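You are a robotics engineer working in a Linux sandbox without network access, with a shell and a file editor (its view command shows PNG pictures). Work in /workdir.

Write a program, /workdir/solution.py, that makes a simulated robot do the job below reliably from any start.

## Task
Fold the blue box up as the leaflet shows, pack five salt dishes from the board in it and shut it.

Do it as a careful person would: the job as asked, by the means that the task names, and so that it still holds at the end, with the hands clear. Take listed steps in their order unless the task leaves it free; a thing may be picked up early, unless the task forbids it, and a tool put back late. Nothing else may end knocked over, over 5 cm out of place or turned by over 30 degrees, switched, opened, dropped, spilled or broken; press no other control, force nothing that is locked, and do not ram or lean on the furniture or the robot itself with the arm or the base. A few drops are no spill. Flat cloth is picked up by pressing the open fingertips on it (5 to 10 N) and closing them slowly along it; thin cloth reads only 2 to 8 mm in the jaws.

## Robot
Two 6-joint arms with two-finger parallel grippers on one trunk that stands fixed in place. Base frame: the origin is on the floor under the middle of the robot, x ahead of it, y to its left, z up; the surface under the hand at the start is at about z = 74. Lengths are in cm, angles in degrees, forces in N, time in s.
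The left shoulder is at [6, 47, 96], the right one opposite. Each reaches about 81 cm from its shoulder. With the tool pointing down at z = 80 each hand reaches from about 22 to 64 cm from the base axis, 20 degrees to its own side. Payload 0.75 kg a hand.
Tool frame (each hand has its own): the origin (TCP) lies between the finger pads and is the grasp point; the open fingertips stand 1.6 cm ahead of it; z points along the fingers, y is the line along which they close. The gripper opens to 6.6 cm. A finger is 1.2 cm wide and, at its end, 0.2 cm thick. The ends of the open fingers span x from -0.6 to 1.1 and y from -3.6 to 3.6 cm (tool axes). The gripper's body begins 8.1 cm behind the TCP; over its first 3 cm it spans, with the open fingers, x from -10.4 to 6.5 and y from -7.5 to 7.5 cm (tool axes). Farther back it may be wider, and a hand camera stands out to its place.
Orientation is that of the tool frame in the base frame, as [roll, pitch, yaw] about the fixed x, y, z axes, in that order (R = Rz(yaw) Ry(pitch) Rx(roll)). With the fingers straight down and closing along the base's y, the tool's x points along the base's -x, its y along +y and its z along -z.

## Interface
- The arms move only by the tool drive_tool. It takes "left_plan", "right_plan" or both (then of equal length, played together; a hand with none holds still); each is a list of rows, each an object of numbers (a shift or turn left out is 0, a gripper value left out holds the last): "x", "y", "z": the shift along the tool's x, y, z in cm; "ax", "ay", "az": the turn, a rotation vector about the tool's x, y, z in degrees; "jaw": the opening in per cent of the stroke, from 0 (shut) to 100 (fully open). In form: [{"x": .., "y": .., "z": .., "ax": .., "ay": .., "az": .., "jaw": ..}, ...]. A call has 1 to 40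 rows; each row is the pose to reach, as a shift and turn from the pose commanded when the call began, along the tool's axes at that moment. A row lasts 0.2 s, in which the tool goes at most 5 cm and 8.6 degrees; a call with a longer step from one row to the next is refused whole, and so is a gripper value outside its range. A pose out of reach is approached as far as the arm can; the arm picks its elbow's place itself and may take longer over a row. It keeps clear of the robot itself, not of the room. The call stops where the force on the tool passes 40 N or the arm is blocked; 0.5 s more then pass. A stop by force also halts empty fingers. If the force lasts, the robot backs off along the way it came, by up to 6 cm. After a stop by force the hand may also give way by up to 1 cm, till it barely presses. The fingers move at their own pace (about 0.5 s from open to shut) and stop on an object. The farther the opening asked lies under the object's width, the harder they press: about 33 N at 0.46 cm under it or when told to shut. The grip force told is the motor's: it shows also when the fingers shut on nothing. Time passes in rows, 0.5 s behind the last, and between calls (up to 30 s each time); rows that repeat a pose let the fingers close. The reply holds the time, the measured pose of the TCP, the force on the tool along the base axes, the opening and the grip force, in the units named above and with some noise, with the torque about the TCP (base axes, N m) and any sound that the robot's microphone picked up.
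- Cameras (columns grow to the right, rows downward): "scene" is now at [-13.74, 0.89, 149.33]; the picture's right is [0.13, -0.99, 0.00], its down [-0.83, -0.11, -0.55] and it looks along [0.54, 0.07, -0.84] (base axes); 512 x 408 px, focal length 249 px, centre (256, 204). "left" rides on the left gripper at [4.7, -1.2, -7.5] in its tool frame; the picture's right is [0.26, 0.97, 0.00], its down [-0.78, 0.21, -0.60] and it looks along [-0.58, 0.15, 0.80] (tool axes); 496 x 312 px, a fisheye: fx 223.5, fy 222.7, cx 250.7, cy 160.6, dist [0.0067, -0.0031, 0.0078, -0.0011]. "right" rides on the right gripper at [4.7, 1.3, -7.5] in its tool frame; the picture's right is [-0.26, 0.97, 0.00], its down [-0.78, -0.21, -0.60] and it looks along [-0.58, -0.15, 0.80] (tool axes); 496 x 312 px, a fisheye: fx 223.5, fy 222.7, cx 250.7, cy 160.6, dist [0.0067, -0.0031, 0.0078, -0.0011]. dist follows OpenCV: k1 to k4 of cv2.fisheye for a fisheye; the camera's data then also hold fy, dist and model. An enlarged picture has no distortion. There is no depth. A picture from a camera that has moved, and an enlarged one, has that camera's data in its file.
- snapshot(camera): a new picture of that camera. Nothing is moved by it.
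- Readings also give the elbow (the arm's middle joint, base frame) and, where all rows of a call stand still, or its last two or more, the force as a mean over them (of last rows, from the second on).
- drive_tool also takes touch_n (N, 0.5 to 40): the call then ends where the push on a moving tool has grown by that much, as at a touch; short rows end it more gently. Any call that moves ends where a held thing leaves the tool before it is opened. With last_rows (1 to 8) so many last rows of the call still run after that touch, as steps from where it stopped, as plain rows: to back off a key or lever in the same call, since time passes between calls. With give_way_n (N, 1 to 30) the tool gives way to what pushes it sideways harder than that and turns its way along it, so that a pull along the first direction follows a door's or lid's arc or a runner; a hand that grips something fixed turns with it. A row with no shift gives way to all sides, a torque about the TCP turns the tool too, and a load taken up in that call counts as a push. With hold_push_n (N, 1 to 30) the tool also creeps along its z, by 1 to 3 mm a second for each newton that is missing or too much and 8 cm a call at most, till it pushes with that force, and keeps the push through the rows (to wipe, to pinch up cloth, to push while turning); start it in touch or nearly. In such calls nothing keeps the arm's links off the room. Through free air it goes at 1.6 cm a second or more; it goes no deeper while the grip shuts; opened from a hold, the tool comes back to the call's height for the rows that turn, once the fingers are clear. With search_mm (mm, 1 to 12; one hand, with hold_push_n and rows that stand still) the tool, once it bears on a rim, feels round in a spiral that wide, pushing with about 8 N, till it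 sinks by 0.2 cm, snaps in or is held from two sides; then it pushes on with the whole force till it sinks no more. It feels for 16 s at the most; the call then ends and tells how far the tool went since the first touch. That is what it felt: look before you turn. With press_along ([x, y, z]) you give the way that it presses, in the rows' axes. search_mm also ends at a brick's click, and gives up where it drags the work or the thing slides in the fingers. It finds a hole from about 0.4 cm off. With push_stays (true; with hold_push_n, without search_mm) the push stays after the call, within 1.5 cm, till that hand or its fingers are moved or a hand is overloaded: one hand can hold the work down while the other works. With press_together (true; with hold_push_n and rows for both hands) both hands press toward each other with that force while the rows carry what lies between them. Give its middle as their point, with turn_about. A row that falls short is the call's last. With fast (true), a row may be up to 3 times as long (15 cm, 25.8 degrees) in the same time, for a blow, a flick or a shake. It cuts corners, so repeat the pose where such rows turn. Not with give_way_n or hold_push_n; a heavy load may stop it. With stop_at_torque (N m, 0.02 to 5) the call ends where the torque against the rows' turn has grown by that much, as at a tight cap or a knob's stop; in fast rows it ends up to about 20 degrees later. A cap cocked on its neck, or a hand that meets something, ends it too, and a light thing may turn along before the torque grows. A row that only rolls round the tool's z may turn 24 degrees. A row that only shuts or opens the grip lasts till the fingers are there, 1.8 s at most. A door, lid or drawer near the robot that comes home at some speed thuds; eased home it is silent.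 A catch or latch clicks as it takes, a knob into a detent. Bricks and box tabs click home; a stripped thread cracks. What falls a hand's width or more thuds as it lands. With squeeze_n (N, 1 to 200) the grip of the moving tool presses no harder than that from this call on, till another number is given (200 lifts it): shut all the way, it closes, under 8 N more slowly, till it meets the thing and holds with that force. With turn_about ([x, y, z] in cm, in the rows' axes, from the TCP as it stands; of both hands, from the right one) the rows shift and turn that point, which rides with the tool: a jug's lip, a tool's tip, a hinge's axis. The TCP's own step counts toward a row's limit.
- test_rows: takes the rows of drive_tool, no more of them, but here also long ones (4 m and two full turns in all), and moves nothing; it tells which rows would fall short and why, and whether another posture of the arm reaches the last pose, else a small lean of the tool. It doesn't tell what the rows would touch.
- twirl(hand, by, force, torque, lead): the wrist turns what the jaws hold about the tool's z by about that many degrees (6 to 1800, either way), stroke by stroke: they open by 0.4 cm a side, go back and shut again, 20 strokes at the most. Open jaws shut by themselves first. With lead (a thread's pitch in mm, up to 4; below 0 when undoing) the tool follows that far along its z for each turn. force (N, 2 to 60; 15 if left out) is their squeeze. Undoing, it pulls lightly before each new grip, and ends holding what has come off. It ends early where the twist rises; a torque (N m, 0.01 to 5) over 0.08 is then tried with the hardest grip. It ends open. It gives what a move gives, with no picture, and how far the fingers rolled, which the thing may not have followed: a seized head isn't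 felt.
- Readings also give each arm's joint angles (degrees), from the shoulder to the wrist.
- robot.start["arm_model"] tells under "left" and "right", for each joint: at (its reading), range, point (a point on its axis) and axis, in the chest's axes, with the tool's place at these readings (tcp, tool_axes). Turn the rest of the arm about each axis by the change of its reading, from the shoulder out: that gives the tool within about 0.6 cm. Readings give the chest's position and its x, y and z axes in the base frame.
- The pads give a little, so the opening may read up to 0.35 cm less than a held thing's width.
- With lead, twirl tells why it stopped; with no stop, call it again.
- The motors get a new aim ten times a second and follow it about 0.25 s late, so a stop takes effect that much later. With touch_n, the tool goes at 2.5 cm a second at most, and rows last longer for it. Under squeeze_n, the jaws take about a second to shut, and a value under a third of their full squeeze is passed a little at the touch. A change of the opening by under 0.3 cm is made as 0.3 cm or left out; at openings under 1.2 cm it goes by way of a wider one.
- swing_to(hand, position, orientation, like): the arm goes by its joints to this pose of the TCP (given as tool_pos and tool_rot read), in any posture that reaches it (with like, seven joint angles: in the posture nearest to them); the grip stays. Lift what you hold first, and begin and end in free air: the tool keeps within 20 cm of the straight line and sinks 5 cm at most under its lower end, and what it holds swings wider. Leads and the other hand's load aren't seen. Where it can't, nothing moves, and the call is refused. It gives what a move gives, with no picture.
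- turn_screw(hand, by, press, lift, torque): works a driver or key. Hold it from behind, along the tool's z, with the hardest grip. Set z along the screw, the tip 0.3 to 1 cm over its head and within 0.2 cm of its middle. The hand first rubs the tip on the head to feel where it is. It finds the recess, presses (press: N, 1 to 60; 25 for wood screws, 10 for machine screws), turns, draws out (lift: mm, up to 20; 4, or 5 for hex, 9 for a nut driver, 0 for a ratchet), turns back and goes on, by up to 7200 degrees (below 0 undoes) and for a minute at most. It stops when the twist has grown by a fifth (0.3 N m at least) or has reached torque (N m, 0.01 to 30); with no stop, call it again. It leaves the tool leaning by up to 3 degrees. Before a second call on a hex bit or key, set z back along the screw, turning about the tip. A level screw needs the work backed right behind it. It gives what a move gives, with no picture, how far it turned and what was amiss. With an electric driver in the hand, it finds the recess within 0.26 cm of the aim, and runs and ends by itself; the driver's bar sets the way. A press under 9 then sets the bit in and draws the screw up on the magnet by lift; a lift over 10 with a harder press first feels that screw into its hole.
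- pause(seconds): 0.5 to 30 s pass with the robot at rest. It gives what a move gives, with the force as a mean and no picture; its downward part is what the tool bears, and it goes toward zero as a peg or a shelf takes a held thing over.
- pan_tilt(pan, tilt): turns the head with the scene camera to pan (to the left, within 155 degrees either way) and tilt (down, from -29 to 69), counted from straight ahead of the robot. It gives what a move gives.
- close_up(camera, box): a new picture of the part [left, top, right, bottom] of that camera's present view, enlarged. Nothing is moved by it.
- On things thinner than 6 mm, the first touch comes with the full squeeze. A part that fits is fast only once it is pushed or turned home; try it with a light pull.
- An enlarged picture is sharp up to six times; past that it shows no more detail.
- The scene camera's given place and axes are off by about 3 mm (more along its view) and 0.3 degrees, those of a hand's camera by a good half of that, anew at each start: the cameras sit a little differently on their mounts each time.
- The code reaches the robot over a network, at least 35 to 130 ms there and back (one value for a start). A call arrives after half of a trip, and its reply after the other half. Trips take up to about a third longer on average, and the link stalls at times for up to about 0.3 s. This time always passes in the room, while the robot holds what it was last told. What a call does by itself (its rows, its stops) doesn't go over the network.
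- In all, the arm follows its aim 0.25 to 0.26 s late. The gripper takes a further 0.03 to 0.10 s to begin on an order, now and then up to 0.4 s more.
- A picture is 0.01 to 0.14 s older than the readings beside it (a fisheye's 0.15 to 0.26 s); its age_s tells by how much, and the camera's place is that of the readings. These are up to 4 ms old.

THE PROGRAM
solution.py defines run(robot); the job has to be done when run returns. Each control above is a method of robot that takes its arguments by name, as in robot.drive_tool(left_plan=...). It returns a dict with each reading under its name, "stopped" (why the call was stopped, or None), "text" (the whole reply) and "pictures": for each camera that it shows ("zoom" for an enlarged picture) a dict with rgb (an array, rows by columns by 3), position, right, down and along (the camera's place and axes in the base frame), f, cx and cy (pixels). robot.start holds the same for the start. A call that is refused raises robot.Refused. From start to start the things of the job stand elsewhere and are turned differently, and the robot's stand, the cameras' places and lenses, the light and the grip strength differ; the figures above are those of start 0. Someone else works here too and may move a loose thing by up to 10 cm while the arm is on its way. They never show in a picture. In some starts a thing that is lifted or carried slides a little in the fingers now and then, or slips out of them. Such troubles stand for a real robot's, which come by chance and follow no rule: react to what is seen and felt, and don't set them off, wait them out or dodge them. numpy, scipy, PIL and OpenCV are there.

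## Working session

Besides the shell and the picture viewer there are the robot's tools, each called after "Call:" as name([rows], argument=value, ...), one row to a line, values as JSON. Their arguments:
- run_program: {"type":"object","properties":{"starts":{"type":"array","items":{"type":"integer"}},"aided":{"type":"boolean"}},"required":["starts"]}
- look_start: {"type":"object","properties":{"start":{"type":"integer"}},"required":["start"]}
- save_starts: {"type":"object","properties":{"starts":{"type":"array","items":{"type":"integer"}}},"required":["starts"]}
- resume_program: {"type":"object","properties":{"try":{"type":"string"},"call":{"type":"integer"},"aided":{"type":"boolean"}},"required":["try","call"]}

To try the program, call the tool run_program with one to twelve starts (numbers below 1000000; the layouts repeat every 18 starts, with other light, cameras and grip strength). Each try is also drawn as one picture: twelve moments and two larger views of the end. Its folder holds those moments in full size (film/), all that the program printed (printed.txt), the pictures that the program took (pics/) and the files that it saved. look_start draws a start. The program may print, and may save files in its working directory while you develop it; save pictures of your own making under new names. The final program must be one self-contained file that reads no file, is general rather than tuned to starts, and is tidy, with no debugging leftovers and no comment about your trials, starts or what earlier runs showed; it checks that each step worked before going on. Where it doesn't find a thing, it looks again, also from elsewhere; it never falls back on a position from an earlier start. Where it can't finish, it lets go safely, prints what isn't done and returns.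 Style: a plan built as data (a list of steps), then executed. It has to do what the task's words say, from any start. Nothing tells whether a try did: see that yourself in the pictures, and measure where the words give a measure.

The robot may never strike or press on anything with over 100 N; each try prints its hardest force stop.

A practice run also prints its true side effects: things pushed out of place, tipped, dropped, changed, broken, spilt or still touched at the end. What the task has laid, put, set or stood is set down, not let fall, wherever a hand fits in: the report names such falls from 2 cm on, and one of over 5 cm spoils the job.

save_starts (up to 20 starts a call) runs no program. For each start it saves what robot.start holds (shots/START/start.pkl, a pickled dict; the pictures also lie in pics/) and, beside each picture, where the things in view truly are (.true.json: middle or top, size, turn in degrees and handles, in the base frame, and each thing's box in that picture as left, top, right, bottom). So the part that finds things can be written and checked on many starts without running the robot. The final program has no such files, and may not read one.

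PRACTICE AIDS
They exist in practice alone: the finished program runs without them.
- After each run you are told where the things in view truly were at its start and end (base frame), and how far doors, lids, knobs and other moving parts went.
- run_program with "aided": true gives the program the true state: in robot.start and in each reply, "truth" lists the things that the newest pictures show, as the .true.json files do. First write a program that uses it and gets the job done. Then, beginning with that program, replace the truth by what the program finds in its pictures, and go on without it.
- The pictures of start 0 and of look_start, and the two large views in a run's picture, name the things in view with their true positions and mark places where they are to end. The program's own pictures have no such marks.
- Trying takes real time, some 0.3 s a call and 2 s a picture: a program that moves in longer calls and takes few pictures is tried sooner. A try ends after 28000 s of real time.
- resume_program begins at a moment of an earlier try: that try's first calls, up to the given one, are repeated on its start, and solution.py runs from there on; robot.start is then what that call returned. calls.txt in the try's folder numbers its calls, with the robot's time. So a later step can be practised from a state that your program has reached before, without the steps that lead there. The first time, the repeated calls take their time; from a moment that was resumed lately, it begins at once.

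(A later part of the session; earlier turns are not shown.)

```bash
cd /workdir && cat src/e_rig.py src/e_watch.py src/f_bench.py
```

```text
# ---------------------------------------------------------------- moving

FREE, LOADED, PRESSING = np.ones(6), vec(0, 1, 1, 0, 0, 0), np.zeros(6)     # the joints that correct their aims
ROW_KEYS = ("x", "y", "z", "ax", "ay", "az")
OTHER = {"left": "right", "right": "left"}

# A place on a hand's way: the fingertips' frame, the opening, the push, and the box's shape at that moment.
Way = namedtuple("Way", "pose gap force box", defaults=(np.zeros(3), None))


class Blocked(Trouble):
    """A move was stopped on its way."""


def plan_rows(arm, aims, gaps):
    """The rows for these aims, long steps split, and for each row the aim that it leads to."""
    rows, index, last = [], [], arm.command
    for k, (q, gap) in enumerate(zip(aims, gaps)):
        pose = arm.tool(q)
        distance, angle = apart(last, pose)
        count = int(max(distance / 4.7, angle / 8.2)) + 1
        for part in range(1, count + 1):
            step = inverse(arm.command) @ blend(last, pose, part / count)
            rows.append(dict(zip(ROW_KEYS, map(float, np.r_[step[:3, 3], rotvec(step[:3, :3])])),
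                             jaw=float(np.clip(100 * gap / STROKE, 0, 100))))
            index.append(k)
        last = pose
    return rows, index


class Rig:
    """Both arms, moved one at a time along tracks of (readings, opening, push)."""

    def __init__(self, robot):
        self.robot = robot
        self.arms = {side: Arm(side, robot.start) for side in SIDES}
        self.heard, self.slipped = "", False

    def take(self, reply):
        for arm in self.arms.values():
            arm.read(reply)
        self.heard += "".join(re.findall(r"heard:(.*)", reply["text"]))

    def wait(self, seconds):
        self.take(self.robot.pause(seconds=seconds))

    def drive(self, side, track, mode):
        """One call. Returns the number of the track's points that were reached."""
        arm = self.arms[side]
        path, gaps, forces = zip(*track)
        aims, before = arm.aims(path, forces), arm.joints
        rows, index = plan_rows(arm, aims, gaps)
        reply = self.robot.drive_tool(**{side + "_plan": rows})
        self.take(reply)
        short = re.search(r"out of reach.*?row (\d+)", reply["text"])
        if not reply["stopped"] and not short:
            arm.command, arm.opening, arm.push = arm.tool(aims[-1]), gaps[-1], forces[-1]
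            arm.strain = aims[-1] - arm.joints - arm.lead(arm.goal)
            arm.learn(before, mode)
            return len(track)
        self.slipped = "left the tool" in (reply["stopped"] or "")
        row = short or re.search(r"row (\d+)", reply["stopped"])
        last = index[min(int(row.group(1)), len(index)) - 1] if row else len(track) - 1
        arm.goal, arm.opening, arm.push = arm.joints, gaps[last], np.zeros(3)
        arm.command = arm.tool(arm.joints + arm.lead(arm.joints))
        if reply["stopped"]:
            for each in self.arms.values():
                each.resign()
        if short:
            raise Blocked(f"the {side} hand cannot reach its way")
        return int(np.argmin([apart(arm.tip(q), arm.tip())[0] for q in path[:last + 1]]))

    def play(self, side, track, mode, stops=2):
        """Follow a track; after a stop by force the other hand takes up its work again and the rest goes slower."""
        while track:
            done = self.drive(side, track[:34], mode)
            stopped, track = done < len(track[:34]), track[done:]
            if stopped:
                other = self.arms[OTHER[side]]
                self.drive(OTHER[side], [(other.goal, other.opening, share * other.push) for share in (0.3, 0.7, 1)],
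                           PRESSING)
                stops -= 0.3 if self.slipped else 1
                if stops < 0:
                    raise Blocked(f"the {side} hand meets too much force")
                starts = [self.arms[side].goal] + [point[0] for point in track]
                track = [(q, *point[1:]) for start, point in zip(starts, track)
                         for q in ((start + point[0]) / 2, point[0])]

    def track(self, side, ways, speed):
        arm = self.arms[side]
        last, q, track = Way(arm.tip(arm.goal), arm.opening, arm.push), arm.goal, []
        for way in ways:
            distance, angle = apart(last.pose, way.pose)
            seconds = max(distance / speed, angle / 25, abs(way.gap - last.gap) / 8,
                          np.linalg.norm(way.force - last.force) / 20)
            for t in np.linspace(0, 1, max(1, int(np.ceil(seconds / 0.2))) + 1)[1:]:
                q = arm.joints_for(blend(last.pose, way.pose, t))
                if q is None:
                    raise Blocked(f"the {side} hand cannot reach its way")
                track.append((q, last.gap + t * (way.gap - last.gap), last.force + t * (way.force - last.force)))
            last = way
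        return track

    def go(self, side, ways, speed=10.0, mode=FREE, settle=0, dwell=0):
        """Move straight from way to way; returns by how much the fingertips miss the last one."""
        arm, track = self.arms[side], self.track(side, ways, speed)
        self.play(side, track + track[-1:] * dwell, mode)
        for _ in range(settle):
            if apart(arm.tip(), ways[-1].pose)[0] > 0.1:
                self.play(side, track[-1:], mode)
        return arm.tip()[:3, 3] - ways[-1].pose[:3, 3]


# ---------------------------------------------------------------- keeping clear

PLATE_EDGE, PLATE_TOP = 17.5, 83.3      # the plate that the arms stand on
AMPLE = 1.5                             # clearance that counts as enough


def arm_cloud(arm, ways):
    """What an arm takes up along its ways: points of the hand and of the forearm's axis."""
    return (np.concatenate([apply(way.pose, hand_points(way.gap)) for way in ways]),
            np.concatenate([arm.limbs(arm.joints_for(way.pose)) for way in ways]))


def clearance(arm, ways, table, things, other=None, touched=(), needed=-np.inf):
    """The least room that an arm has along its ways, in cm, its ease counted in; ends early once below `needed`.
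    `things` are points to keep off, `other` is the other arm's cloud; the fingers may meet the `touched` panels."""
    least = AMPLE
    postures = [arm.joints_for(way.pose) for way in ways]
    if any(q is None for q in postures):
        return -np.inf
    least = min(least, AMPLE * min(arm.ease(q) for q in postures))
    for way, q in zip(ways, postures):
        if least < needed:
            break
        limbs, points = arm.limbs(q), apply(way.pose, hand_points(way.gap))
        middle = apply(way.pose, (0, 0, -10))
        rooms = [np.maximum(points[:, 0] - PLATE_EDGE, points[:, 2] - PLATE_TOP).min() - 0.7,
                 points[-len(BODY):, 2].min() - table]
        cloud = things if other is None else np.r_[things, other[0]]
        near = cloud[np.linalg.norm(cloud - middle, axis=1) < 16]
        if len(near):
            rooms.append(np.min(hand_distance(way.pose, way.gap, near)))
        if other is not None:
            rooms.append(np.min(hand_distance(way.pose, way.gap, other[1])) - LINK_RADIUS)
            rooms.append(cdist(limbs, other[1]).min() - 2 * LINK_RADIUS)
        rooms.append(cdist(limbs, cloud[::3]).min() - LINK_RADIUS)
        if way.box is not None:
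            card, meant = way.box.points(touched)
            fingers, body = hand_distance(way.pose, way.gap, card)
            rooms += [body.min(), fingers[~meant].min() + (0.0 if not touched else 0.2 if "floor" == touched[0] else 1.0)]
        least = min(least, *rooms)
    return least


# ---------------------------------------------------------------- looking

class Watcher(Rig):
    """The arms with what the cameras tell of the table."""

    def __init__(self, robot):
        super().__init__(robot)
        self.table, self.box, self.board, self.leaflet = 74.0, None, None, None
        self.loose, self.packed = [], []        # dishes on the table or the board, and dishes in the box's axes
        self.things = np.zeros((1, 3))          # points of all that the hands and the box must keep off
        self.scene_error = np.zeros(6)
        self.scene = self.scene_view(robot.start["pictures"]["scene"])

    def note(self, *what):
        pass

    def check(self, side):
        pass

    def scene_view(self, picture):
        return View(picture, camera_frame(picture) @ nudge(self.scene_error))

    def overview(self):
        self.scene = self.scene_view(self.robot.snapshot(camera="scene")["pictures"]["scene"])
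        return self.scene

    def zoom(self, points, margin=3.0):
        """An enlarged picture from the scene camera that holds these points."""
        pixels, size = self.scene.project(points), vec(*self.scene.rgb.shape[1::-1])
        border = margin * self.scene.focal[0] / np.linalg.norm(np.mean(points, 0) - self.scene.pose[:3, 3])
        half = size / 2 * np.clip(((np.ptp(pixels, axis=0) + 2 * border) / size).max(), 1 / 6, 1)
        middle = np.clip((pixels.min(0) + pixels.max(0)) / 2, half, size - half)
        part = [int(v) for v in np.r_[middle - half, middle + half]]
        return self.scene_view(self.robot.close_up(camera="scene", box=part)["pictures"]["zoom"])

    def hand_view(self, side):
        self.wait(0.5)
        arm = self.arms[side]
        return View(self.robot.snapshot(camera=side)["pictures"][side], arm.eye(arm.joints))

    def take_stock(self, without=None):
        dishes = [dish for dish in self.loose if dish is not without] + [self.box.at(*dish) for dish in self.packed]
        self.things = np.concatenate([apply(self.board, BOARD_POINTS), apply(self.leaflet, LEAFLET_POINTS)]
                                     + [dish + DISH_POINTS for dish in dishes])

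    def dishes_in(self, view):
        """The dishes that a view shows, each on the level of what it stands on."""
        eye, dishes = view.pose[:3, 3], find_dishes(view, self.board[2, 3])
        for k, dish in enumerate(dishes):
            if np.any(np.abs(apply(inverse(self.board), dish)[:2]) > BOARD_SIZE[:2] / 2):
                sight = dish + 0.72 * DISH_HEIGHT * Z_AXIS - eye
                dishes[k] = dish + sight * (self.table + CARD - dish[2]) / sight[2]
        return dishes

    def count_dishes(self):
        """See which dishes are in the box and where the others stand."""
        around = np.r_[apply(self.board, BOARD_POINTS), self.box.at(0, HALF_Y, 0)[None], self.box.at(0, -HALF_Y, 0)[None]]
        for margin in (9, 20):
            dishes = self.dishes_in(self.zoom(around, margin))
            if len(dishes) == DISH_COUNT:
                break
        local = [apply(inverse(self.box.pose), dish) for dish in dishes]
        inside = [abs(x) < HALF_X and abs(y) < HALF_Y for x, y, _ in local]
        self.packed = [dish for dish, packed in zip(local, inside) if packed]
        self.loose = [dish for dish, packed in zip(dishes, inside) if not packed]
        self.take_stock()

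    def track_box(self, views, expect, far):
        """Fit the box to some views; tells by how much the first of them disagrees with it."""
        evidence = [Evidence(view, self.box.pose[:3, 3], apply(self.leaflet, LEAFLET_OUTLINE)) for view in views]
        self.box = follow_box(self.box, evidence, expect, far)
        return evidence[0].misfit(self.box)

    def look(self, expect=None):
        """See where the box lies and how it is folded; `expect` are the angles that the last step should have left."""
        far, expect = False, expect or {}
        for allowed in (14, 14, 25, 40, 40):
            before, card = self.box.pose, np.r_[self.box.points()[0], self.box.folded(expect).points()[0]]
            near = [side for side, arm in self.arms.items() if expect and cdist(card, [arm.tip()[:3, 3]]).min() < 14]
            views = [self.zoom(card, 14 if far else 3)] + [self.hand_view(side) for side in near]
            agrees = self.track_box(views, expect, far) < allowed
            if agrees and not far and apart(before, self.box.pose)[0] < 2.5:
                return
            far = not agrees and not far
        raise Trouble("the box is not seen as it should be")
# ---------------------------------------------------------------- the work bench

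# A piece of work for one hand: the ways in, through the work and out again, and the panels that it may touch.
Stroke = namedtuple("Stroke", "enter work leave touched")
ROOMY = 1.0         # a posture with this clearance is taken without a further search


def all_ways(stroke):
    return stroke.enter + stroke.work + stroke.leave


def flipped(stroke, turn):
    """The same stroke with the hand turned about its fingers."""
    def flip(ways):
        return [way._replace(pose=way.pose @ frame(rot_z(turn))) for way in ways]

    return Stroke(flip(stroke.enter), flip(stroke.work), flip(stroke.leave), stroke.touched)


class Moved(Trouble):
    """A thing is no longer where the step was planned for."""


class Cramped(Trouble):
    """A hand has no room for its work where the box is now."""


class Bench(Watcher):
    """Hands that find their way among the things on the table."""

    def __init__(self, robot):
        super().__init__(robot)
        self.holding = dict.fromkeys(SIDES)     # the way at which a hand presses on the card

    def here(self, side):
        arm = self.arms[side]
        return Way(arm.tip(arm.goal), arm.opening)

    def room(self, side, ways, other=None, touched=(), needed=-np.inf):
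        return clearance(self.arms[side], ways, self.table, self.things, other, touched, needed)

    def choose(self, side, make, variants, other=None, enough=ROOMY, least=-0.3):
        """The first variant whose stroke has room enough, else the one with the most."""
        best = (least, None)
        for variant in variants:
            stroke = make(*variant)
            room = self.room(side, all_ways(stroke), other, stroke.touched, best[0])
            if room > best[0]:
                best = room, variant
            if room >= enough:
                break
        if best[1] is None:
            raise Cramped(f"the {side} hand has no room for its work")
        self.note(side, make.__name__, best)
        return best[1]

    def above(self, way, height=7.0):
        """The same way with the lower fingertip lifted to a height over the table."""
        lowest = way.pose[2, 3] - abs(way.pose[2, 1]) * way.gap / 2
        return Way(shifted(way.pose, max(1.0, self.table + height - lowest) * Z_AXIS), way.gap, box=way.box)

    def route(self, side, goal):
        """The roomiest of some routes through the air, with its clearance."""
        arm, start = self.arms[side], self.here(side)
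        q0, q1 = arm.goal, arm.joints_for(goal.pose)
        other = arm_cloud(self.arms[OTHER[side]], [self.here(OTHER[side])])
        count = int(max(apart(start.pose, goal.pose)[0] / 2.5, np.abs(q1 - q0).max() / 8)) + 3
        best = (-np.inf, None)
        for lift, straight in product((0, 4, 9, 15), (1, 0)):
            ways = []
            for t in np.linspace(0, 1, count + 1)[1:]:
                pose = arm.tip(q0 + t * (q1 - q0))
                line = start.pose[:3, 3] + t * (goal.pose[:3, 3] - start.pose[:3, 3])
                rise = lift * min(1, 4 * t, 4 - 4 * t) * Z_AXIS
                ways.append(Way(shifted(pose, straight * (line - pose[:3, 3]) + rise), goal.gap, box=self.box))
            room = self.room(side, ways[:-1], other, needed=best[0])
            if room > best[0]:
                best = room, ways
            if room >= ROOMY:
                break
        return best

    def travel(self, side, goal):
        self.let_go(side)
        room, ways = self.route(side, goal)
        if room < 0.3 and not self.holding[OTHER[side]]:
            self.park(OTHER[side])
            room, ways = self.route(side, goal)
        if room < -0.3:
            raise Cramped(f"the {side} hand finds no way through")
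        self.go(side, ways, speed=14)

    def approach(self, side, goal):
        """Travel, and see that the box is still in its place."""
        planned = self.box.pose
        self.travel(side, goal)
        self.look()
        distance, angle = apart(planned, self.box.pose)
        if distance > 1.2 or angle > 5:
            raise Moved("the box keeps moving")

    def park(self, side):
        """Take a hand out of the way, and out of the scene camera's view of the box."""
        s = SIGN[side]
        goal = Way(frame(hand(-30 * s), (36, 48 * s, self.table + 17)), self.arms[side].opening)
        if apart(self.here(side).pose, goal.pose)[0] > 1:
            self.let_go(side)
            self.go(side, self.route(side, goal)[1], speed=14)

    def park_both(self):
        for side in reversed(SIDES):
            self.park(side)

    # -------------------------------------------- holding the card down

    def pressing(self, x, y, heading, lean, bank, gap, boxes, touched, z=CARD):
        """Fingertips on the card that lies on the table, while the box takes the given shapes."""
        pose = frame(self.box.hand(heading, lean, bank), self.box.at(x, y, z))
        pose = shifted(pose, (pose[2, 3] - apply(pose, hand_points(gap))[:, 2].min()) * Z_AXIS)
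        down = Way(pose, gap, box=self.box)
        return Stroke([self.above(down), self.above(down, z + 1.0)], [down._replace(box=box) for box in boxes], [], touched)

    def press(self, side, stroke, force):
        other = arm_cloud(self.arms[OTHER[side]], [self.here(OTHER[side])])
        if self.room(side, [way._replace(box=None) for way in stroke.enter], other) < ROOMY:
            self.park(OTHER[side])
        self.approach(side, stroke.enter[0])
        self.go(side, stroke.enter[1:], settle=1)
        down = stroke.work[0]
        self.go(side, [down, Way(down.pose, down.gap, -force * Z_AXIS)], speed=2, mode=PRESSING)
        self.holding[side] = stroke

    def let_go(self, side):
        stroke, self.holding[side] = self.holding[side], None
        if stroke:
            self.go(side, stroke.enter[::-1], speed=12, mode=PRESSING)

    def bearing(self, side, point):
        """The way from an arm's shoulder to a point, in degrees from the box's x."""
        way = (point - self.arms[side].shoulder) @ self.box.pose[:3, :3]
        return np.degrees(np.arctan2(way[1], way[0]))

    def hold_for(self, worker, stroke, spots, panels=(), force=15.0):
        """Let the other hand hold the card down at the first of the spots that leaves room for the stroke."""
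        side, touched = OTHER[worker], ("floor", *panels)
        other = arm_cloud(self.arms[worker], all_ways(stroke)[::2] + stroke.work[-1:])
        boxes = [way.box for way in stroke.work[::-4]]
        now = self.holding[side]
        if now and now.touched == touched and min(
                np.linalg.norm(now.work[0].pose[:3, 3] - self.box.at(*spot, CARD)) for spot in spots) < 1.5:
            if self.room(side, [now.work[0]._replace(box=box) for box in boxes], other, touched) >= 0.7 * ROOMY:
                return

        def holder(gap, spot, turn, lean):
            return self.pressing(*spot, self.bearing(side, self.box.at(*spot, 0)) + turn, lean, 0, gap, boxes, touched)

        variant = self.choose(side, holder, product((STROKE, 3.5), spots, (0, 25, -25, 50, -50), (12, 24, 30, 36, 42, 0)), other)
        self.let_go(worker)
        self.press(side, holder(*variant), force)

    # -------------------------------------------- folding with one finger

    def finger_way(self, box, name, spot, R, which, gap=STROKE, off=0.0):
        """One finger at a panel's outer face, or `off` from it, and above the table."""
        pose = shifted(touching(box, name, spot, R, which, gap), -off * box.frames()[name][:3, 2])
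        lowest = apply(pose, finger(which, gap)[:14])[:, 2].min()
        return Way(shifted(pose, max(0.0, self.table + 0.2 - lowest) * Z_AXIS), gap, box=box)

    def begin(self, side, make, variant, speed=10.0):
        """Bring a hand to the start of its work, by a last look from close above it."""
        self.approach(side, make(*variant).enter[0])
        stroke = make(*variant)
        self.go(side, stroke.enter, speed=speed, settle=1)
        return stroke

    def perform(self, side, make, variant, wait, speed=4.0):
        stroke = self.begin(side, make, variant)
        self.go(side, stroke.work, speed=speed, mode=LOADED)
        self.wait(wait)
        self.check(side)
        self.go(side, stroke.leave, speed=8, mode=LOADED)

    def retreat(self, side):
        """Let go of whatever a hand has, and draw it back along its fingers and up."""
        if self.holding[side]:
            return self.let_go(side)
        arm = self.arms[side]
        now = Way(arm.tip(), min(STROKE, arm.gap + 1.2))
        arm.goal = arm.joints
        back = Way(now.pose @ frame(p=(0, 0, -4)), now.gap)
        ways = [way for way in (now, back, self.above(back, 12)) if self.room(side, [way]) > -0.5]
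        self.go(side, ways or [now], speed=6, mode=PRESSING)
```

```bash
cd /workdir && cat src/f_survey.py src/h_pack.py src/d_with_track.py; cat dev/h2.py dev/log.py dev/x1.py
```

```text
# ---------------------------------------------------------------- finding the things

# Postures from which a hand camera looks at the flat blank: place from its middle, heading, lean and bank.
VIEWPOINTS = {
    "right": [((0, 0, 14), 0, 0, 0), ((2, -6, 11), 60, 25, 0), ((2, -8, 9), 100, 30, 0), ((3, 0, 9), 130, 0, 0),
              ((0, 5, 9), -50, 0, 0), ((0, 0, 9), 20, 0, -25), ((2, -10, 9), 20, 10, 30)],
    "left": [((0, 16, 14), -60, 20, 0), ((0, 12, 10), -100, 25, 15), ((0, 12, 10), -20, 20, -25),
             ((0, 14, 10), -130, 10, 25), ((0, 8, 9), -65, 35, 0)],
}


# Where the box is best for some steps (x, y, yaw), how readily each is given up, and the room needed around it.
Place = namedtuple("Place", "pose leeway margin")


class Surveyor(Bench):
    """Finds the things, and a free place for the box."""

    def scene_shot(self):
        view = self.zoom(self.box.points()[0])
        given = view.pose @ inverse(nudge(self.scene_error))
        return None, given, view, locate_camera(self.box, view, (16, 10, 6, 4, 3))

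    def hand_shots(self, side):
        """Pictures of the blank from those viewpoints that the arm has room for, drawn toward its shoulder."""
        arm, middle = self.arms[side], self.box.pose[:3, 3]
        homeward = unit((arm.shoulder - middle) * (1, 1, 0))
        for place, *posture in VIEWPOINTS[side]:
            ways = [Way(frame(hand(*posture), middle + place + back * homeward), STROKE) for back in range(0, 19, 3)]
            way = next((way for way in ways if self.room(side, [way]) >= ROOMY), None)
            if way:
                self.travel(side, way)
                view = self.hand_view(side)
                match = locate_camera(self.box, view)
                if match:
                    yield side, arm.joints, view, match
        self.park(side)

    def find_blank_and_calibrate(self):
        """Find the flat blank, and from pictures of it the errors of the cameras' places and the joints' readings."""
        self.park_both()
        for _ in range(4):
            self.box = find_blank(self.overview(), self.table)
            if self.box is None:
                self.scene = self.scene_view(self.robot.pan_tilt(pan=-10, tilt=54)["pictures"]["scene"])
                continue
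            first = self.scene_shot()
            shots = [shot for side in SIDES for shot in self.hand_shots(side)]
            last = self.scene_shot()
            seen = [[shot[0] for shot in shots].count(side) for side in SIDES]
            if not first[3] or not last[3] or min(seen) < 3:
                continue
            corners = self.box.points()[0][::20]
            if np.abs(last[2].project(corners) - last[2].project(corners, first[2].pose)).max() > 3:
                continue
            self.box, misfits = calibrate(self.box, self.arms, self.scene_error, shots + [last])
            self.table = self.box.pose[2, 3]
            self.note("calibrated", seen, misfits, self.box.pose[:3, 3], self.scene_error)
            if np.median(misfits) < 3:
                self.overview()
                return
        raise Trouble("the flat blank was not found")

    def survey(self):
        """Find the leaflet, the dishes and their board."""
        self.leaflet = find_leaflet(self.zoom(block(40, 80, -52, 28, self.table, self.table, 50), 0), self.box)
        for y in (14, 34, -6):
            view = self.zoom(block(24, 68, y - 22, y + 22, self.table, self.table, 50), 0)
            self.loose = find_dishes(view, self.table + BOARD_SIZE[2])
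            if len(self.loose) >= DISH_COUNT:
                self.board = find_board(view, self.table, self.loose)
                return self.take_stock()
        raise Trouble("the dishes were not found")

    # -------------------------------------------- moving the box

    def way_to(self, place):
        """Poses that take the box past the other things to the free place nearest to a wished one."""
        rim = apply(inverse(self.box.pose), self.box.points()[0])[::2]
        board = cKDTree(np.concatenate([apply(self.board, BOARD_POINTS)] + [dish + DISH_POINTS for dish in self.loose])[:, :2])

        def room(pose):
            points = apply(pose, rim)
            x, y, z = apply(inverse(self.leaflet), points).T
            return min(board.query(points[:, :2])[0].min() - place.margin,
                       np.maximum(LEAFLET_SLOPE * z - x, np.abs(y) - LEAFLET_WIDTH / 2).min() - 0.7,
                       points[rim[:, 2] > 3, 0].min(initial=np.inf) - PLATE_EDGE - 0.5)

        start, least = self.box.pose, min(room(self.box.pose), 0.0) - 0.3
        offsets = np.array(list(product(np.arange(-6, 6.1, 0.5), np.arange(-16, 5.1, 0.5), range(-20, 21, 4))))
        for x, y, yaw in offsets[np.argsort(((offsets / place.leeway) ** 2).sum(1))] + place.pose:
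            goal = frame(rot_z(yaw), (x, y, self.table))
            if room(goal) < 0:
                continue
            for detour in (0, 2, 4, 7, 10):
                poses = [shifted(blend(start, goal, t), -detour * min(1, 4 * t, 4 - 4 * t) * Y_AXIS)
                         for t in np.linspace(0, 1, 13)]
                if all(room(pose) > least for pose in poses[1:]):
                    return poses
        raise Trouble("there is no free place for the box")


# ---------------------------------------------------------------- the dishes

SLOTS = [(2.7, 8.0), (2.7, 0.0), (2.7, -8.0), (-1.4, 4.0), (-1.4, -4.0)]
SPARE_SLOTS = list(product((2.9, 0.8, -1.6), np.arange(-9.0, 9.1, 1.5)))
CARRY_HEIGHT = WALL + 0.95


class Packer(Folder):
    """Moves the dishes from the board into the box."""

    def dish_way(self, dish, heading, lean, gap):
        R = hand(heading, lean)
        return Way(frame(R, dish + 1.7 * Z_AXIS + 0.8 * R[:, 2]), gap, box=self.box)

    def lifted(self, way, dish):
        return way._replace(pose=shifted(way.pose, (self.table + CARRY_HEIGHT - dish[2]) * Z_AXIS))

    def taking(self, dish, heading, lean):
        around, held = self.dish_way(dish, heading, lean, STROKE), self.dish_way(dish, heading, lean, 2 * DISH_RADIUS)
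        over = self.above(around._replace(pose=around.pose @ frame(p=(0, 0, -4))), 8.5)
        return Stroke([over, self.above(around, 5), around], [held, self.lifted(held, dish)], [], ("floor",))

    def setting(self, start, target, heading, lean):
        held, free = self.dish_way(target, heading, lean, 2 * DISH_RADIUS), self.dish_way(target, heading, lean, 5.1)
        over = self.lifted(held, target)
        return Stroke([over._replace(pose=blend(start.pose, over.pose, t)) for t in np.linspace(0, 1, 9)[1:]], [held],
                      [free, self.above(free, 8.5)], ("floor",))

    def transfer_for(self, side, dish, target):
        """Lean and headings with which a hand can take a dish to a place, upright all the way; None if there are none."""
        self.take_stock(without=dish)

        def headings(point, turns):
            way = point - self.arms[side].shoulder
            return [(np.degrees(np.arctan2(way[1], way[0])) + turn,) for turn in turns]

        for lean in (0, 14, 26, 34, 41):
            def take(heading):
                return self.taking(dish, heading, lean)

            def put(heading):
                return self.setting(take(first).work[-1], target, heading, lean)

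            try:
                first, = self.choose(side, take, headings(dish, (0, 25, -25, 50, -50)), enough=0.6, least=0.4)
                last, = self.choose(side, put, headings(target, (0, -20, 20, -40, 40, -65, 65)), enough=0.6, least=0.4)
                return lean, first, last
            except Cramped:
                pass

    def transfer(self, side, dish, target, lean, first, last):
        """Move a dish to a place, given as a function since the box may shift meanwhile."""
        arm = self.arms[side]
        self.park(OTHER[side])
        self.take_stock()
        self.approach(side, self.taking(dish, first, lean).enter[0])
        seen = [each for each in self.dishes_in(self.hand_view(side)) if np.linalg.norm(each - dish) < 1.5]
        if not seen:
            raise Moved("a dish is not where it was seen")
        take = self.taking(seen[0], first, lean)
        put = self.setting(take.work[-1], target(), last, lean)

        def gripped(ways):
            return [way._replace(gap=3.2) for way in ways]

        self.go(side, take.enter, speed=6, settle=1)
        self.go(side, gripped(take.work[:1]), mode=PRESSING, dwell=3)
        for ways in (take.work[1:], put.enter, put.work):
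            if not 3.4 < arm.gap < 4.6:
                raise Blocked("a dish is not held")
            self.go(side, gripped(ways), speed=8 if ways is put.enter else 4, settle=1)
            self.check(side)
        self.go(side, put.leave[:1], mode=PRESSING, dwell=2)
        self.go(side, put.leave[1:], speed=8)
        self.park(side)

    def relay_spots(self):
        """Free places on the board or the table that lie well for both arms, the best first."""
        taken, spots = cKDTree(np.r_[self.box.points()[0], self.loose][:, :2]), []
        for x, y in sorted(product(range(24, 46, 2), range(-4, 20, 2)), key=lambda p: np.hypot(p[0] - 30, 1.5 * p[1] - 3)):
            beyond = (np.abs(apply(inverse(self.board), (x, y, 0))[:2]) - BOARD_SIZE[:2] / 2).max()
            if taken.query((x, y))[0] > 6 and not -2.6 < beyond < 4:
                spots.append(vec(x, y, self.board[2, 3] if beyond < 0 else self.table))
        return spots

    def pack_dish(self):
        """Take one dish into the box; where neither hand reaches both, the left one first brings it nearer."""
        self.park_both()
        self.count_dishes()
        dishes = sorted(self.loose, key=lambda dish: np.linalg.norm(dish - self.arms["right"].shoulder))
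        slots = [vec(*slot, CARD) for slot in SLOTS + SPARE_SLOTS
                 if all(np.linalg.norm(dish[:2] - slot) > 5.0 for dish in self.packed)]
        for slot in slots[:3]:
            for side, dish in product(SIDES, dishes):
                how = self.transfer_for(side, dish, self.box.at(*slot))
                if how:
                    return self.transfer(side, dish, lambda: self.box.at(*slot), *how)
            for spot in self.relay_spots()[:6]:
                if self.transfer_for("right", spot, self.box.at(*slot)):
                    for dish in dishes:
                        how = self.transfer_for("left", dish, spot)
                        if how:
                            return self.transfer("left", dish, lambda: spot, *how)
        raise Cramped("no hand reaches both a dish and a free place in the box")
# ---------------------------------------------------------------- following the box

def rim_samples(spacing=0.55):
    """Points along the panels' edges, each crease once: panel, point, direction, and whether it is on the crease."""
    rows = []
    for k, (name, (parent, point, axis, outline)) in enumerate(PANELS.items()):
        corners = np.array(outline, float)
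        for a, b in zip(corners, np.roll(corners, -1, 0)):
            count = int(np.linalg.norm(b - a) / spacing)
            for p in (a + (b - a) * (i + 0.5) / count for i in range(count)):
                beside = p + 0.1 * np.array([(1, 0), (-1, 0), (0, 1), (0, -1)])
                joined = [other for other in PANELS if other != name and on_panel(other, beside).any()]
                if not joined or parent in joined:
                    rows.append([k, *p, CARD / 2, *unit(b - a), 0, bool(joined)])
    rows = np.array(rows)
    return rows[:, 0].astype(int), rows[:, 1:4], rows[:, 4:7], rows[:, 7] > 0


def face_corners():
    """The panels' outlines in short pieces, since a fisheye bends them: panel and point."""
    rows = []
    for k, (_, _, _, outline) in enumerate(PANELS.values()):
        corners = np.array(outline, float)
        for a, b in zip(corners, np.roll(corners, -1, 0)):
            rows += [[k, *p, 0] for p in np.linspace(a, b, int(np.linalg.norm(b - a) / 2.5) + 1, endpoint=False)]
    return np.array(rows)[:, 0].astype(int), np.array(rows)[:, 1:]


RIM_PANEL, RIM_POINT, RIM_ALONG, RIM_CREASE = rim_samples()
FACE_PANEL, FACE_POINT = face_corners()
FACE_STARTS = np.flatnonzero(np.diff(FACE_PANEL)) + 1


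class Evidence:
    """What a view tells for and against a shape of the box. Grey, the colour of the robot, tells nothing."""

    def __init__(self, view, middle, leaflet):
        self.view, self.eye, self.weight = view, view.pose[:3, 3], 1.0 if view.dist is None else 0.4
        scale = min(view.focal[0] / np.linalg.norm(middle - self.eye), 16.0)
        hue, light = [cv2.GaussianBlur(layer, (0, 0), 0.7) for layer in (view.hue, view.colour.max(2))]
        card = cv2.morphologyEx(np.clip((hue - 0.11) / 0.1, 0, 1), cv2.MORPH_CLOSE, disc(3))
        printed = cv2.fillPoly(np.zeros(hue.shape, np.float32), [np.int32(view.project(leaflet))], 1)
        plain = np.maximum(np.clip((-0.07 - hue) / 0.05, 0, 1) * np.clip((light - 65) / 30, 0, 1), printed * (light > 170))
        self.area = np.float32(card * (1 - printed) - plain * (1 - card)) / scale ** 2
        self.within = cv2.erode(card, disc(2)) * (1 - printed)
        smooth = cv2.GaussianBlur(np.log(view.colour + 20), (0, 0), 0.6)
        down, right = [slope * self.within[..., None] for slope in np.gradient(smooth, axis=(0, 1))]
        self.grain = cv2.GaussianBlur(np.dstack([(a * b).mean(2) for a, b in ((down, down), (right, right), (down, right))]),
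                                      (0, 0), 1.2)

    def covered(self, frames, eyes):
        """The card that the panels cover less the table that they cover, in square cm."""
        corners = place(frames, FACE_PANEL, FACE_POINT + np.outer(eyes[FACE_PANEL, 2] > 0, CARD * Z_AXIS))
        mask = np.zeros(self.area.shape, np.uint8)
        for outline in np.split(np.int32(16 * np.clip(self.view.project(corners), -3e3, 3e3) - 8), FACE_STARTS):
            cv2.fillPoly(mask, [outline], 1, shift=4)
        return cv2.mean(self.area, mask)[0] * cv2.countNonZero(mask)

    def edges(self, frames, eyes):
        """How well the panels' unhidden edges agree with the lines within the card."""
        points = place(frames, RIM_PANEL, RIM_POINT)
        pixels = self.view.project(points)
        keep = np.flatnonzero(self.view.holds(pixels))
        keep = keep[self.within[pixels[keep, 1].astype(int), pixels[keep, 0].astype(int)] > 0.5]
        sights = (points[keep] - self.eye) @ frames[:, :3, :3]
        share = (CARD / 2 - eyes[:, 2:]) / np.where(sights[..., 2] == 0, 1e-9, sights[..., 2])
        cell = np.clip((eyes[:, None, :2] + share[..., None] * sights[..., :2] + (17, 19)) * GRID, 0,
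                       np.array(PANEL_MASKS.shape[1:]) - 1).astype(int)
        before = (share > 0) & ((1 - share) * np.linalg.norm(sights[0], axis=1) > 0.4)
        keep = keep[~(before & PANEL_MASKS[np.arange(len(frames))[:, None], cell[..., 0], cell[..., 1]]).any(0)]
        if not len(keep):
            return 0.0
        ahead = place(frames, RIM_PANEL[keep], RIM_POINT[keep] + 0.1 * RIM_ALONG[keep])
        u, v = unit(self.view.project(ahead) - pixels[keep]).T
        grain = cv2.remap(self.grain, np.float32(pixels[keep] - 0.5)[None], None, cv2.INTER_LINEAR)[0]
        across = np.sqrt(np.maximum(grain[:, 0] * u * u + grain[:, 1] * v * v - 2 * grain[:, 2] * u * v, 0))
        return (across / (across + 0.08) - np.where(RIM_CREASE[keep], 0.15, 0.3)).sum()

    def score(self, frames, edges=0.5):
        eyes = np.einsum("kji,kj->ki", frames[:, :3, :3], self.eye - frames[:, :3, 3])
        return self.weight * (self.covered(frames, eyes) + edges * self.edges(frames, eyes))

    def misfit(self, box):
        """The area in which the picture and the box's outline disagree."""
        return np.maximum(self.area, 0).sum() - self.score(box.stack(), 0) / self.weight


CREASE_RANGES = {"side": (-5, 115), "ear": (-70, 115), "front": (-5, 100), "top": (-10, 110), "inner": (-10, 115),
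                 "back": (-5, 100), "lid": (-10, 105), "wing": (-20, 115), "tuck": (-25, 115)}
CHAINS = (("front", "top"), ("top", "inner"), ("back", "lid"), ("lid", "tuck"))


def follow_box(box, evidence, expect, far=False):
    """The place and shape of the box that fit the evidence best. Creases keep their angles, or take the expected
    ones, unless the pictures speak against it. A state is the shift in x and y, the turn, and the angles."""
    old, new = [vec(0, 0, 0, *[each.angles[name] for name in CREASES]) for each in (box, box.folded(expect))]
    loose = np.array([bool(expect)] * 3 + [name in expect for name in CREASES])
    low, high = np.array([(-15, 15), (-15, 15), (-60, 60)] + [CREASE_RANGES[name.split()[-1]] for name in CREASES]).T
    ways = np.diag([1, 1, 4] + [10] * len(CREASES))
    placing, folding, worked = ways[:3], ways[3:], ways[3:][loose[3:]]
    pairs = [folding[CREASES.index(a)] - share * folding[CREASES.index(b)] for a, b in CHAINS for share in (1, 2)]

    def shape(x):
        return Box(box.pose @ frame(rot_z(x[2]), (*x[:2], 0)), zip(CREASES, x[3:]))

    def rated(x):
        frames, change = shape(x).stack(), (x - new) / ways.diagonal()
        doubt = np.where(loose, 0.25 * np.log1p((change / 1.2) ** 2), 0.8 * np.log1p((change / 0.3) ** 2))
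        return sum(each.score(frames) for each in evidence) - doubt.sum(), tuple(x)

    def attempt(best, moves):
        return max([best] + [rated(x) for x in best[1] + moves if np.all((x >= low) & (x <= high))])

    def scan(best, ways, reach, step):
        for way in ways:
            best = attempt(best, np.outer(np.arange(-reach, reach + step / 2, step), way))
        return best

    def climb(best, ways, sizes):
        for size in sizes:
            was = -np.inf
            while best[0] > was + 0.05:
                was = best[0]
                for way in ways:
                    best = attempt(best, np.outer((-size, size), way))
        return best

    best = max(rated(new), rated(old))
    if far:
        best = attempt(best, np.array(list(product(*[np.arange(-12, 13, 3)] * 2, (-6, -3, 0, 3, 6)))) @ placing)
    starts = {best, climb(best, placing, (2.4, 0.8, 0.3))}
    best = max(climb(scan(start, worked, 15, 0.35), [*folding, *placing], (0.3,)) for start in starts)
    if expect or far:
        best = scan(climb(best, [*worked, *placing], (0.15,)), [*folding, *pairs], 10 if far else 3.6, 0.4)
    best = climb(climb(best, [*ways, *pairs], (0.15,)), [*placing, *worked], (0.06,))
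    return shape(vec(*best[1]))
exec(open('/workdir/dev/lib.py').read())
import builtins,os,traceback
_log=open('log.txt','w')
def print(*a,**k): builtins.print(*a,file=_log,flush=True)
def things(r):
    T=r.get('truth') or []; return T['things'] if isinstance(T,dict) else T
class Counted:
    def __init__(s,robot,n=0): s.r=robot;s.n=n;s.start=robot.start;s.Refused=robot.Refused;s.T={};s.pics=[];s.dishes=[]
    def __getattr__(s,k):
        f=getattr(s.r,k)
        def call(**kw):
            s.n+=1; r=s.last=f(**kw)
            if k in('snapshot','close_up'):
                s.T.update({t['name']:t for t in things(r)}); s.dishes=[t for t in things(r) if t['name']=='salt dish']
            extra=[l.replace('heard: ','')[:60] for l in r['text'].split('\n') if k in('drive_tool','pause') and not l.startswith(("time_s","left_","right_","chest","head","left joints","right joints","stops so far","stopped in"))]
            if extra or r['stopped']: print('  NOTE',s.n,(r['stopped'] or '')[:70],*extra)
            return r
        return call
TN={'front wall':'front','wall top':'top','inner wall':'inner','back wall':'back','left lid wing':'left wing','right lid wing':'right wing','lid flap':'tuck'}
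def short(n): return ''.join(w[0] for w in n.split()) if ' ' in n else n
def where(g,b=None): b=b or g.box; return '(%.1f %.1f %.0f)'%(*b.pose[:2,3],rotvec(b.pose[:3,:3])[2])
def true_angles(T): return {TN.get(n[9:],n[9:]):t['now'] for n,t in T.items() if 'now' in t and n.startswith('blue box')}
def true_pose(T,table):
    P=[];Q=[]
    for n,t in T.items():
        loc={'':(0,0),'left side':(0,HALF_Y),'right side':(0,-HALF_Y),'front':(-HALF_X,0),'back':(HALF_X,0)}.get(TN.get(n[9:],n[9:])) if n.startswith('blue box') else None
        if loc is not None: P.append(loc); Q.append((t.get('pivot') or t['centre'])[:2])
    if len(P)<2: return None
    P=np.array(P,float);Q=np.array(Q);a=P-P.mean(0);b=Q-Q.mean(0)
    R=rot_z(np.degrees(np.arctan2((a[:,0]*b[:,1]-a[:,1]*b[:,0]).sum(),(a*b).sum()))); p=Q.mean(0)-R[:2,:2]@P.mean(0)
    return frame(R,(*p,table))
def pack_view(v): return dict(rgb=v.rgb,f=v.focal[0],fy=v.focal[1],cx=v.centre[0],cy=v.centre[1],model='fisheye' if v.dist is not None else None,dist=v.dist),v.pose
_k=[0]
class Dev(Job):
    cheat=False; verbose=False; record=True; held=False; mag=3.5; focus=(2,0,2); stepname=''
    def note(s,*w):
        if s.verbose or w[0] not in SIDES or w[2][0]<0.45:
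            print('  ',*[('%.1f %s'%(x[0],[v if isinstance(v,str) else np.round(v,1).tolist() if not (isinstance(v,tuple) and isinstance(v[0],str)) else v for v in x[1]]) if isinstance(x,tuple) else x) for x in w])
    def save(s,name=None):
        d={k:v for k,v in s.__dict__.items() if k not in ('robot','scene','cheat','verbose','held','record','focus','mag') and not callable(v)}
        d['scene_packed']=(dict(pack_view(s.scene)[0],rgb=np.zeros(s.scene.rgb.shape[:2]+(0,))),s.scene.pose)
        pickle.dump((d,s.robot.n),open((name or 'c%d'%s.robot.n)+'.pkl','wb'))
    def changes(s,A):
        t=' '.join('%s=%.0f'%(short(n),A[n]) for n in CREASES if n in A and abs(A[n]-s.shown.get(n,0))>2.5)
        s.shown.update({n:A[n] for n in A if abs(A[n]-s.shown.get(n,0))>2.5}); return t
    def peek(s,tag='',side=None,cam=None):
        s.robot.T={}; v=s.zoom(s.box.at(*s.focus)[None],57/s.mag/1.0*0.9)
        if cam: v=s.hand_view(cam)
        _k[0]+=1; im=v.rgb[:,:,::-1].copy(); cv2.putText(im,'[%d] %s'%(s.robot.n,tag),(5,20),0,0.6,(0,0,255),2); cv2.imwrite('p%02d.png'%_k[0],im)
        txt='  [%d] p%d %s %s'%(s.robot.n,_k[0],tag,s.changes(true_angles(s.robot.T)))
        if side: a=s.arms[side]; txt+=' tip %s F %s gap %.2f'%(apply(inverse(s.box.pose),a.tip()[:3,3]),a.force.round(),a.gap)
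        print(txt)
    def check(s,side):
        if s.held: s.peek('held',side=side)
    def track_box(s,views,expect,far):
        T=s.robot.T; prior=s.box; A=true_angles(T); pose=true_pose(T,s.table); mine=None
        if pose is not None:
            if not hasattr(s,'fudge'): s.fudge=s.box.pose[:2,3]-pose[:2,3]
            pose[:2,3]+=s.fudge
        s.known={**getattr(s,'known',prior.angles),**(expect or {}),**A}; true=Box(prior.pose if pose is None else pose,s.known); npiv=sum('blue box'+n in T for n in ('',' left side',' right side',' front wall',' back wall'))
        if s.record:
            pickle.dump(dict(views=[pack_view(v) for v in views],prior=(prior.pose,prior.angles),expect=expect,true=(true.pose,true.angles),known=list(A),T=T,step=s.stepname,
                hands=[(a.tip(),a.gap,a.limbs(a.joints+a.offset)) for a in s.arms.values()],things=(s.board,s.leaflet,s.loose,s.packed)),open('d%04d.pkl'%s.robot.n,'wb'))
        err=''; ok=0
        if s.cheat: s.box=true
        else:
            t0=time.process_time(); ok=super().track_box(views,expect,far); s.cpu=getattr(s,'cpu',0)+time.process_time()-t0
            if T:
                d,a=apart(s.box.pose,true.pose)
                err=' '.join((['pose %.2f %.1f'%(d,a)] if npiv>2 and (d>0.3 or a>1.2) else [])+['%s %.0f/%.0f'%(short(n),s.box.angles[n],A[n]) for n in A if abs(s.box.angles[n]-A[n])>6 and (n in expect or abs(s.box.angles[n]-A[n])>10)])
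                err=err and ' ERR '+err
        show=true if npiv>2 else s.box
        d,a=apart(prior.pose,show.pose); txt=(where(s,show)+' ' if d>0.5 or a>2.5 else '')+s.changes(A if T else s.box.angles)+err
        if T.get('blue box',{}).get('tilt',0)>2: txt+=' TILT %d'%T['blue box']['tilt']
        if ok>10: txt+=' MISFIT %d'%ok
        if txt: print('  [%d]'%s.robot.n,txt)
        return ok
    def look(s,expect=None):
        s.robot.T={}; super().look(expect)
    def carry_out(s,step):
        s.stepname=step.name
        if not s.meets(step.need): s.save('s%02d'%PLAN.index(step)); print('%d. %s c%d'%(PLAN.index(step),step.name,s.robot.n))
        super().carry_out(step)
    def count_dishes(s):
        super().count_dishes(); true=np.array([t['centre'][:2] for t in s.robot.dishes]).reshape(-1,2)
        mine=np.array([d[:2] for d in s.loose]+[s.box.at(*d)[:2] for d in s.packed]).reshape(-1,2)
        err=cdist(mine,true-0+getattr(s,'fudge',0)).min(1).round(1) if len(true) and len(mine) else ''
        txt='   dishes loose %d packed %s err %s'%(len(s.loose),np.round([p[:2] for p in s.packed],1).tolist(),err)
        if txt[:20]!=getattr(s,'dtxt',''): print(txt)
        s.dtxt=txt[:20]
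    def survey(s):
        super().survey(); print('   box',where(s),'board',s.board[:2,3],rotvec(s.board[:3,:3])[2].round(),'leaflet',s.leaflet[:2,3],rotvec(s.leaflet[:3,:3])[2].round(),len(s.loose))
def load(robot,path,cls=None):
    g=(cls or Dev).__new__(cls or Dev)
    o,n=pickle.load(open(_g.glob('/workdir/runs/%s*/%s.pkl'%tuple(path.split('/')))[0],'rb'))
    p,pose=o.pop('scene_packed'); g.scene=View(dict(p,rgb=np.zeros(p['rgb'].shape[:2]+(3,),np.uint8)),pose)
    g.__dict__.update(o); g.robot=Counted(robot,n); g.shown=dict(g.box.angles)
    return g
def fresh(robot,cls=None):
    c=Counted(robot); g=(cls or Dev)(c); g.shown={}; return g
import sys,glob
for a in sys.argv[1:] or ['']:
    r=sorted(glob.glob('/workdir/runs/%s*'%a))[-1]; print(r.split('/')[-1])
    t=open(r+'/log.txt').read().replace('\n   ',' | ').replace('\n  ',' | '); print(t[-7000:])
def job(g):
    try: g.work_through(PLAN)
    except Exception: print(traceback.format_exc()[-900:])
    print('cpu %.0f of %.0f'%(getattr(g,'cpu',0),time.process_time()))
```

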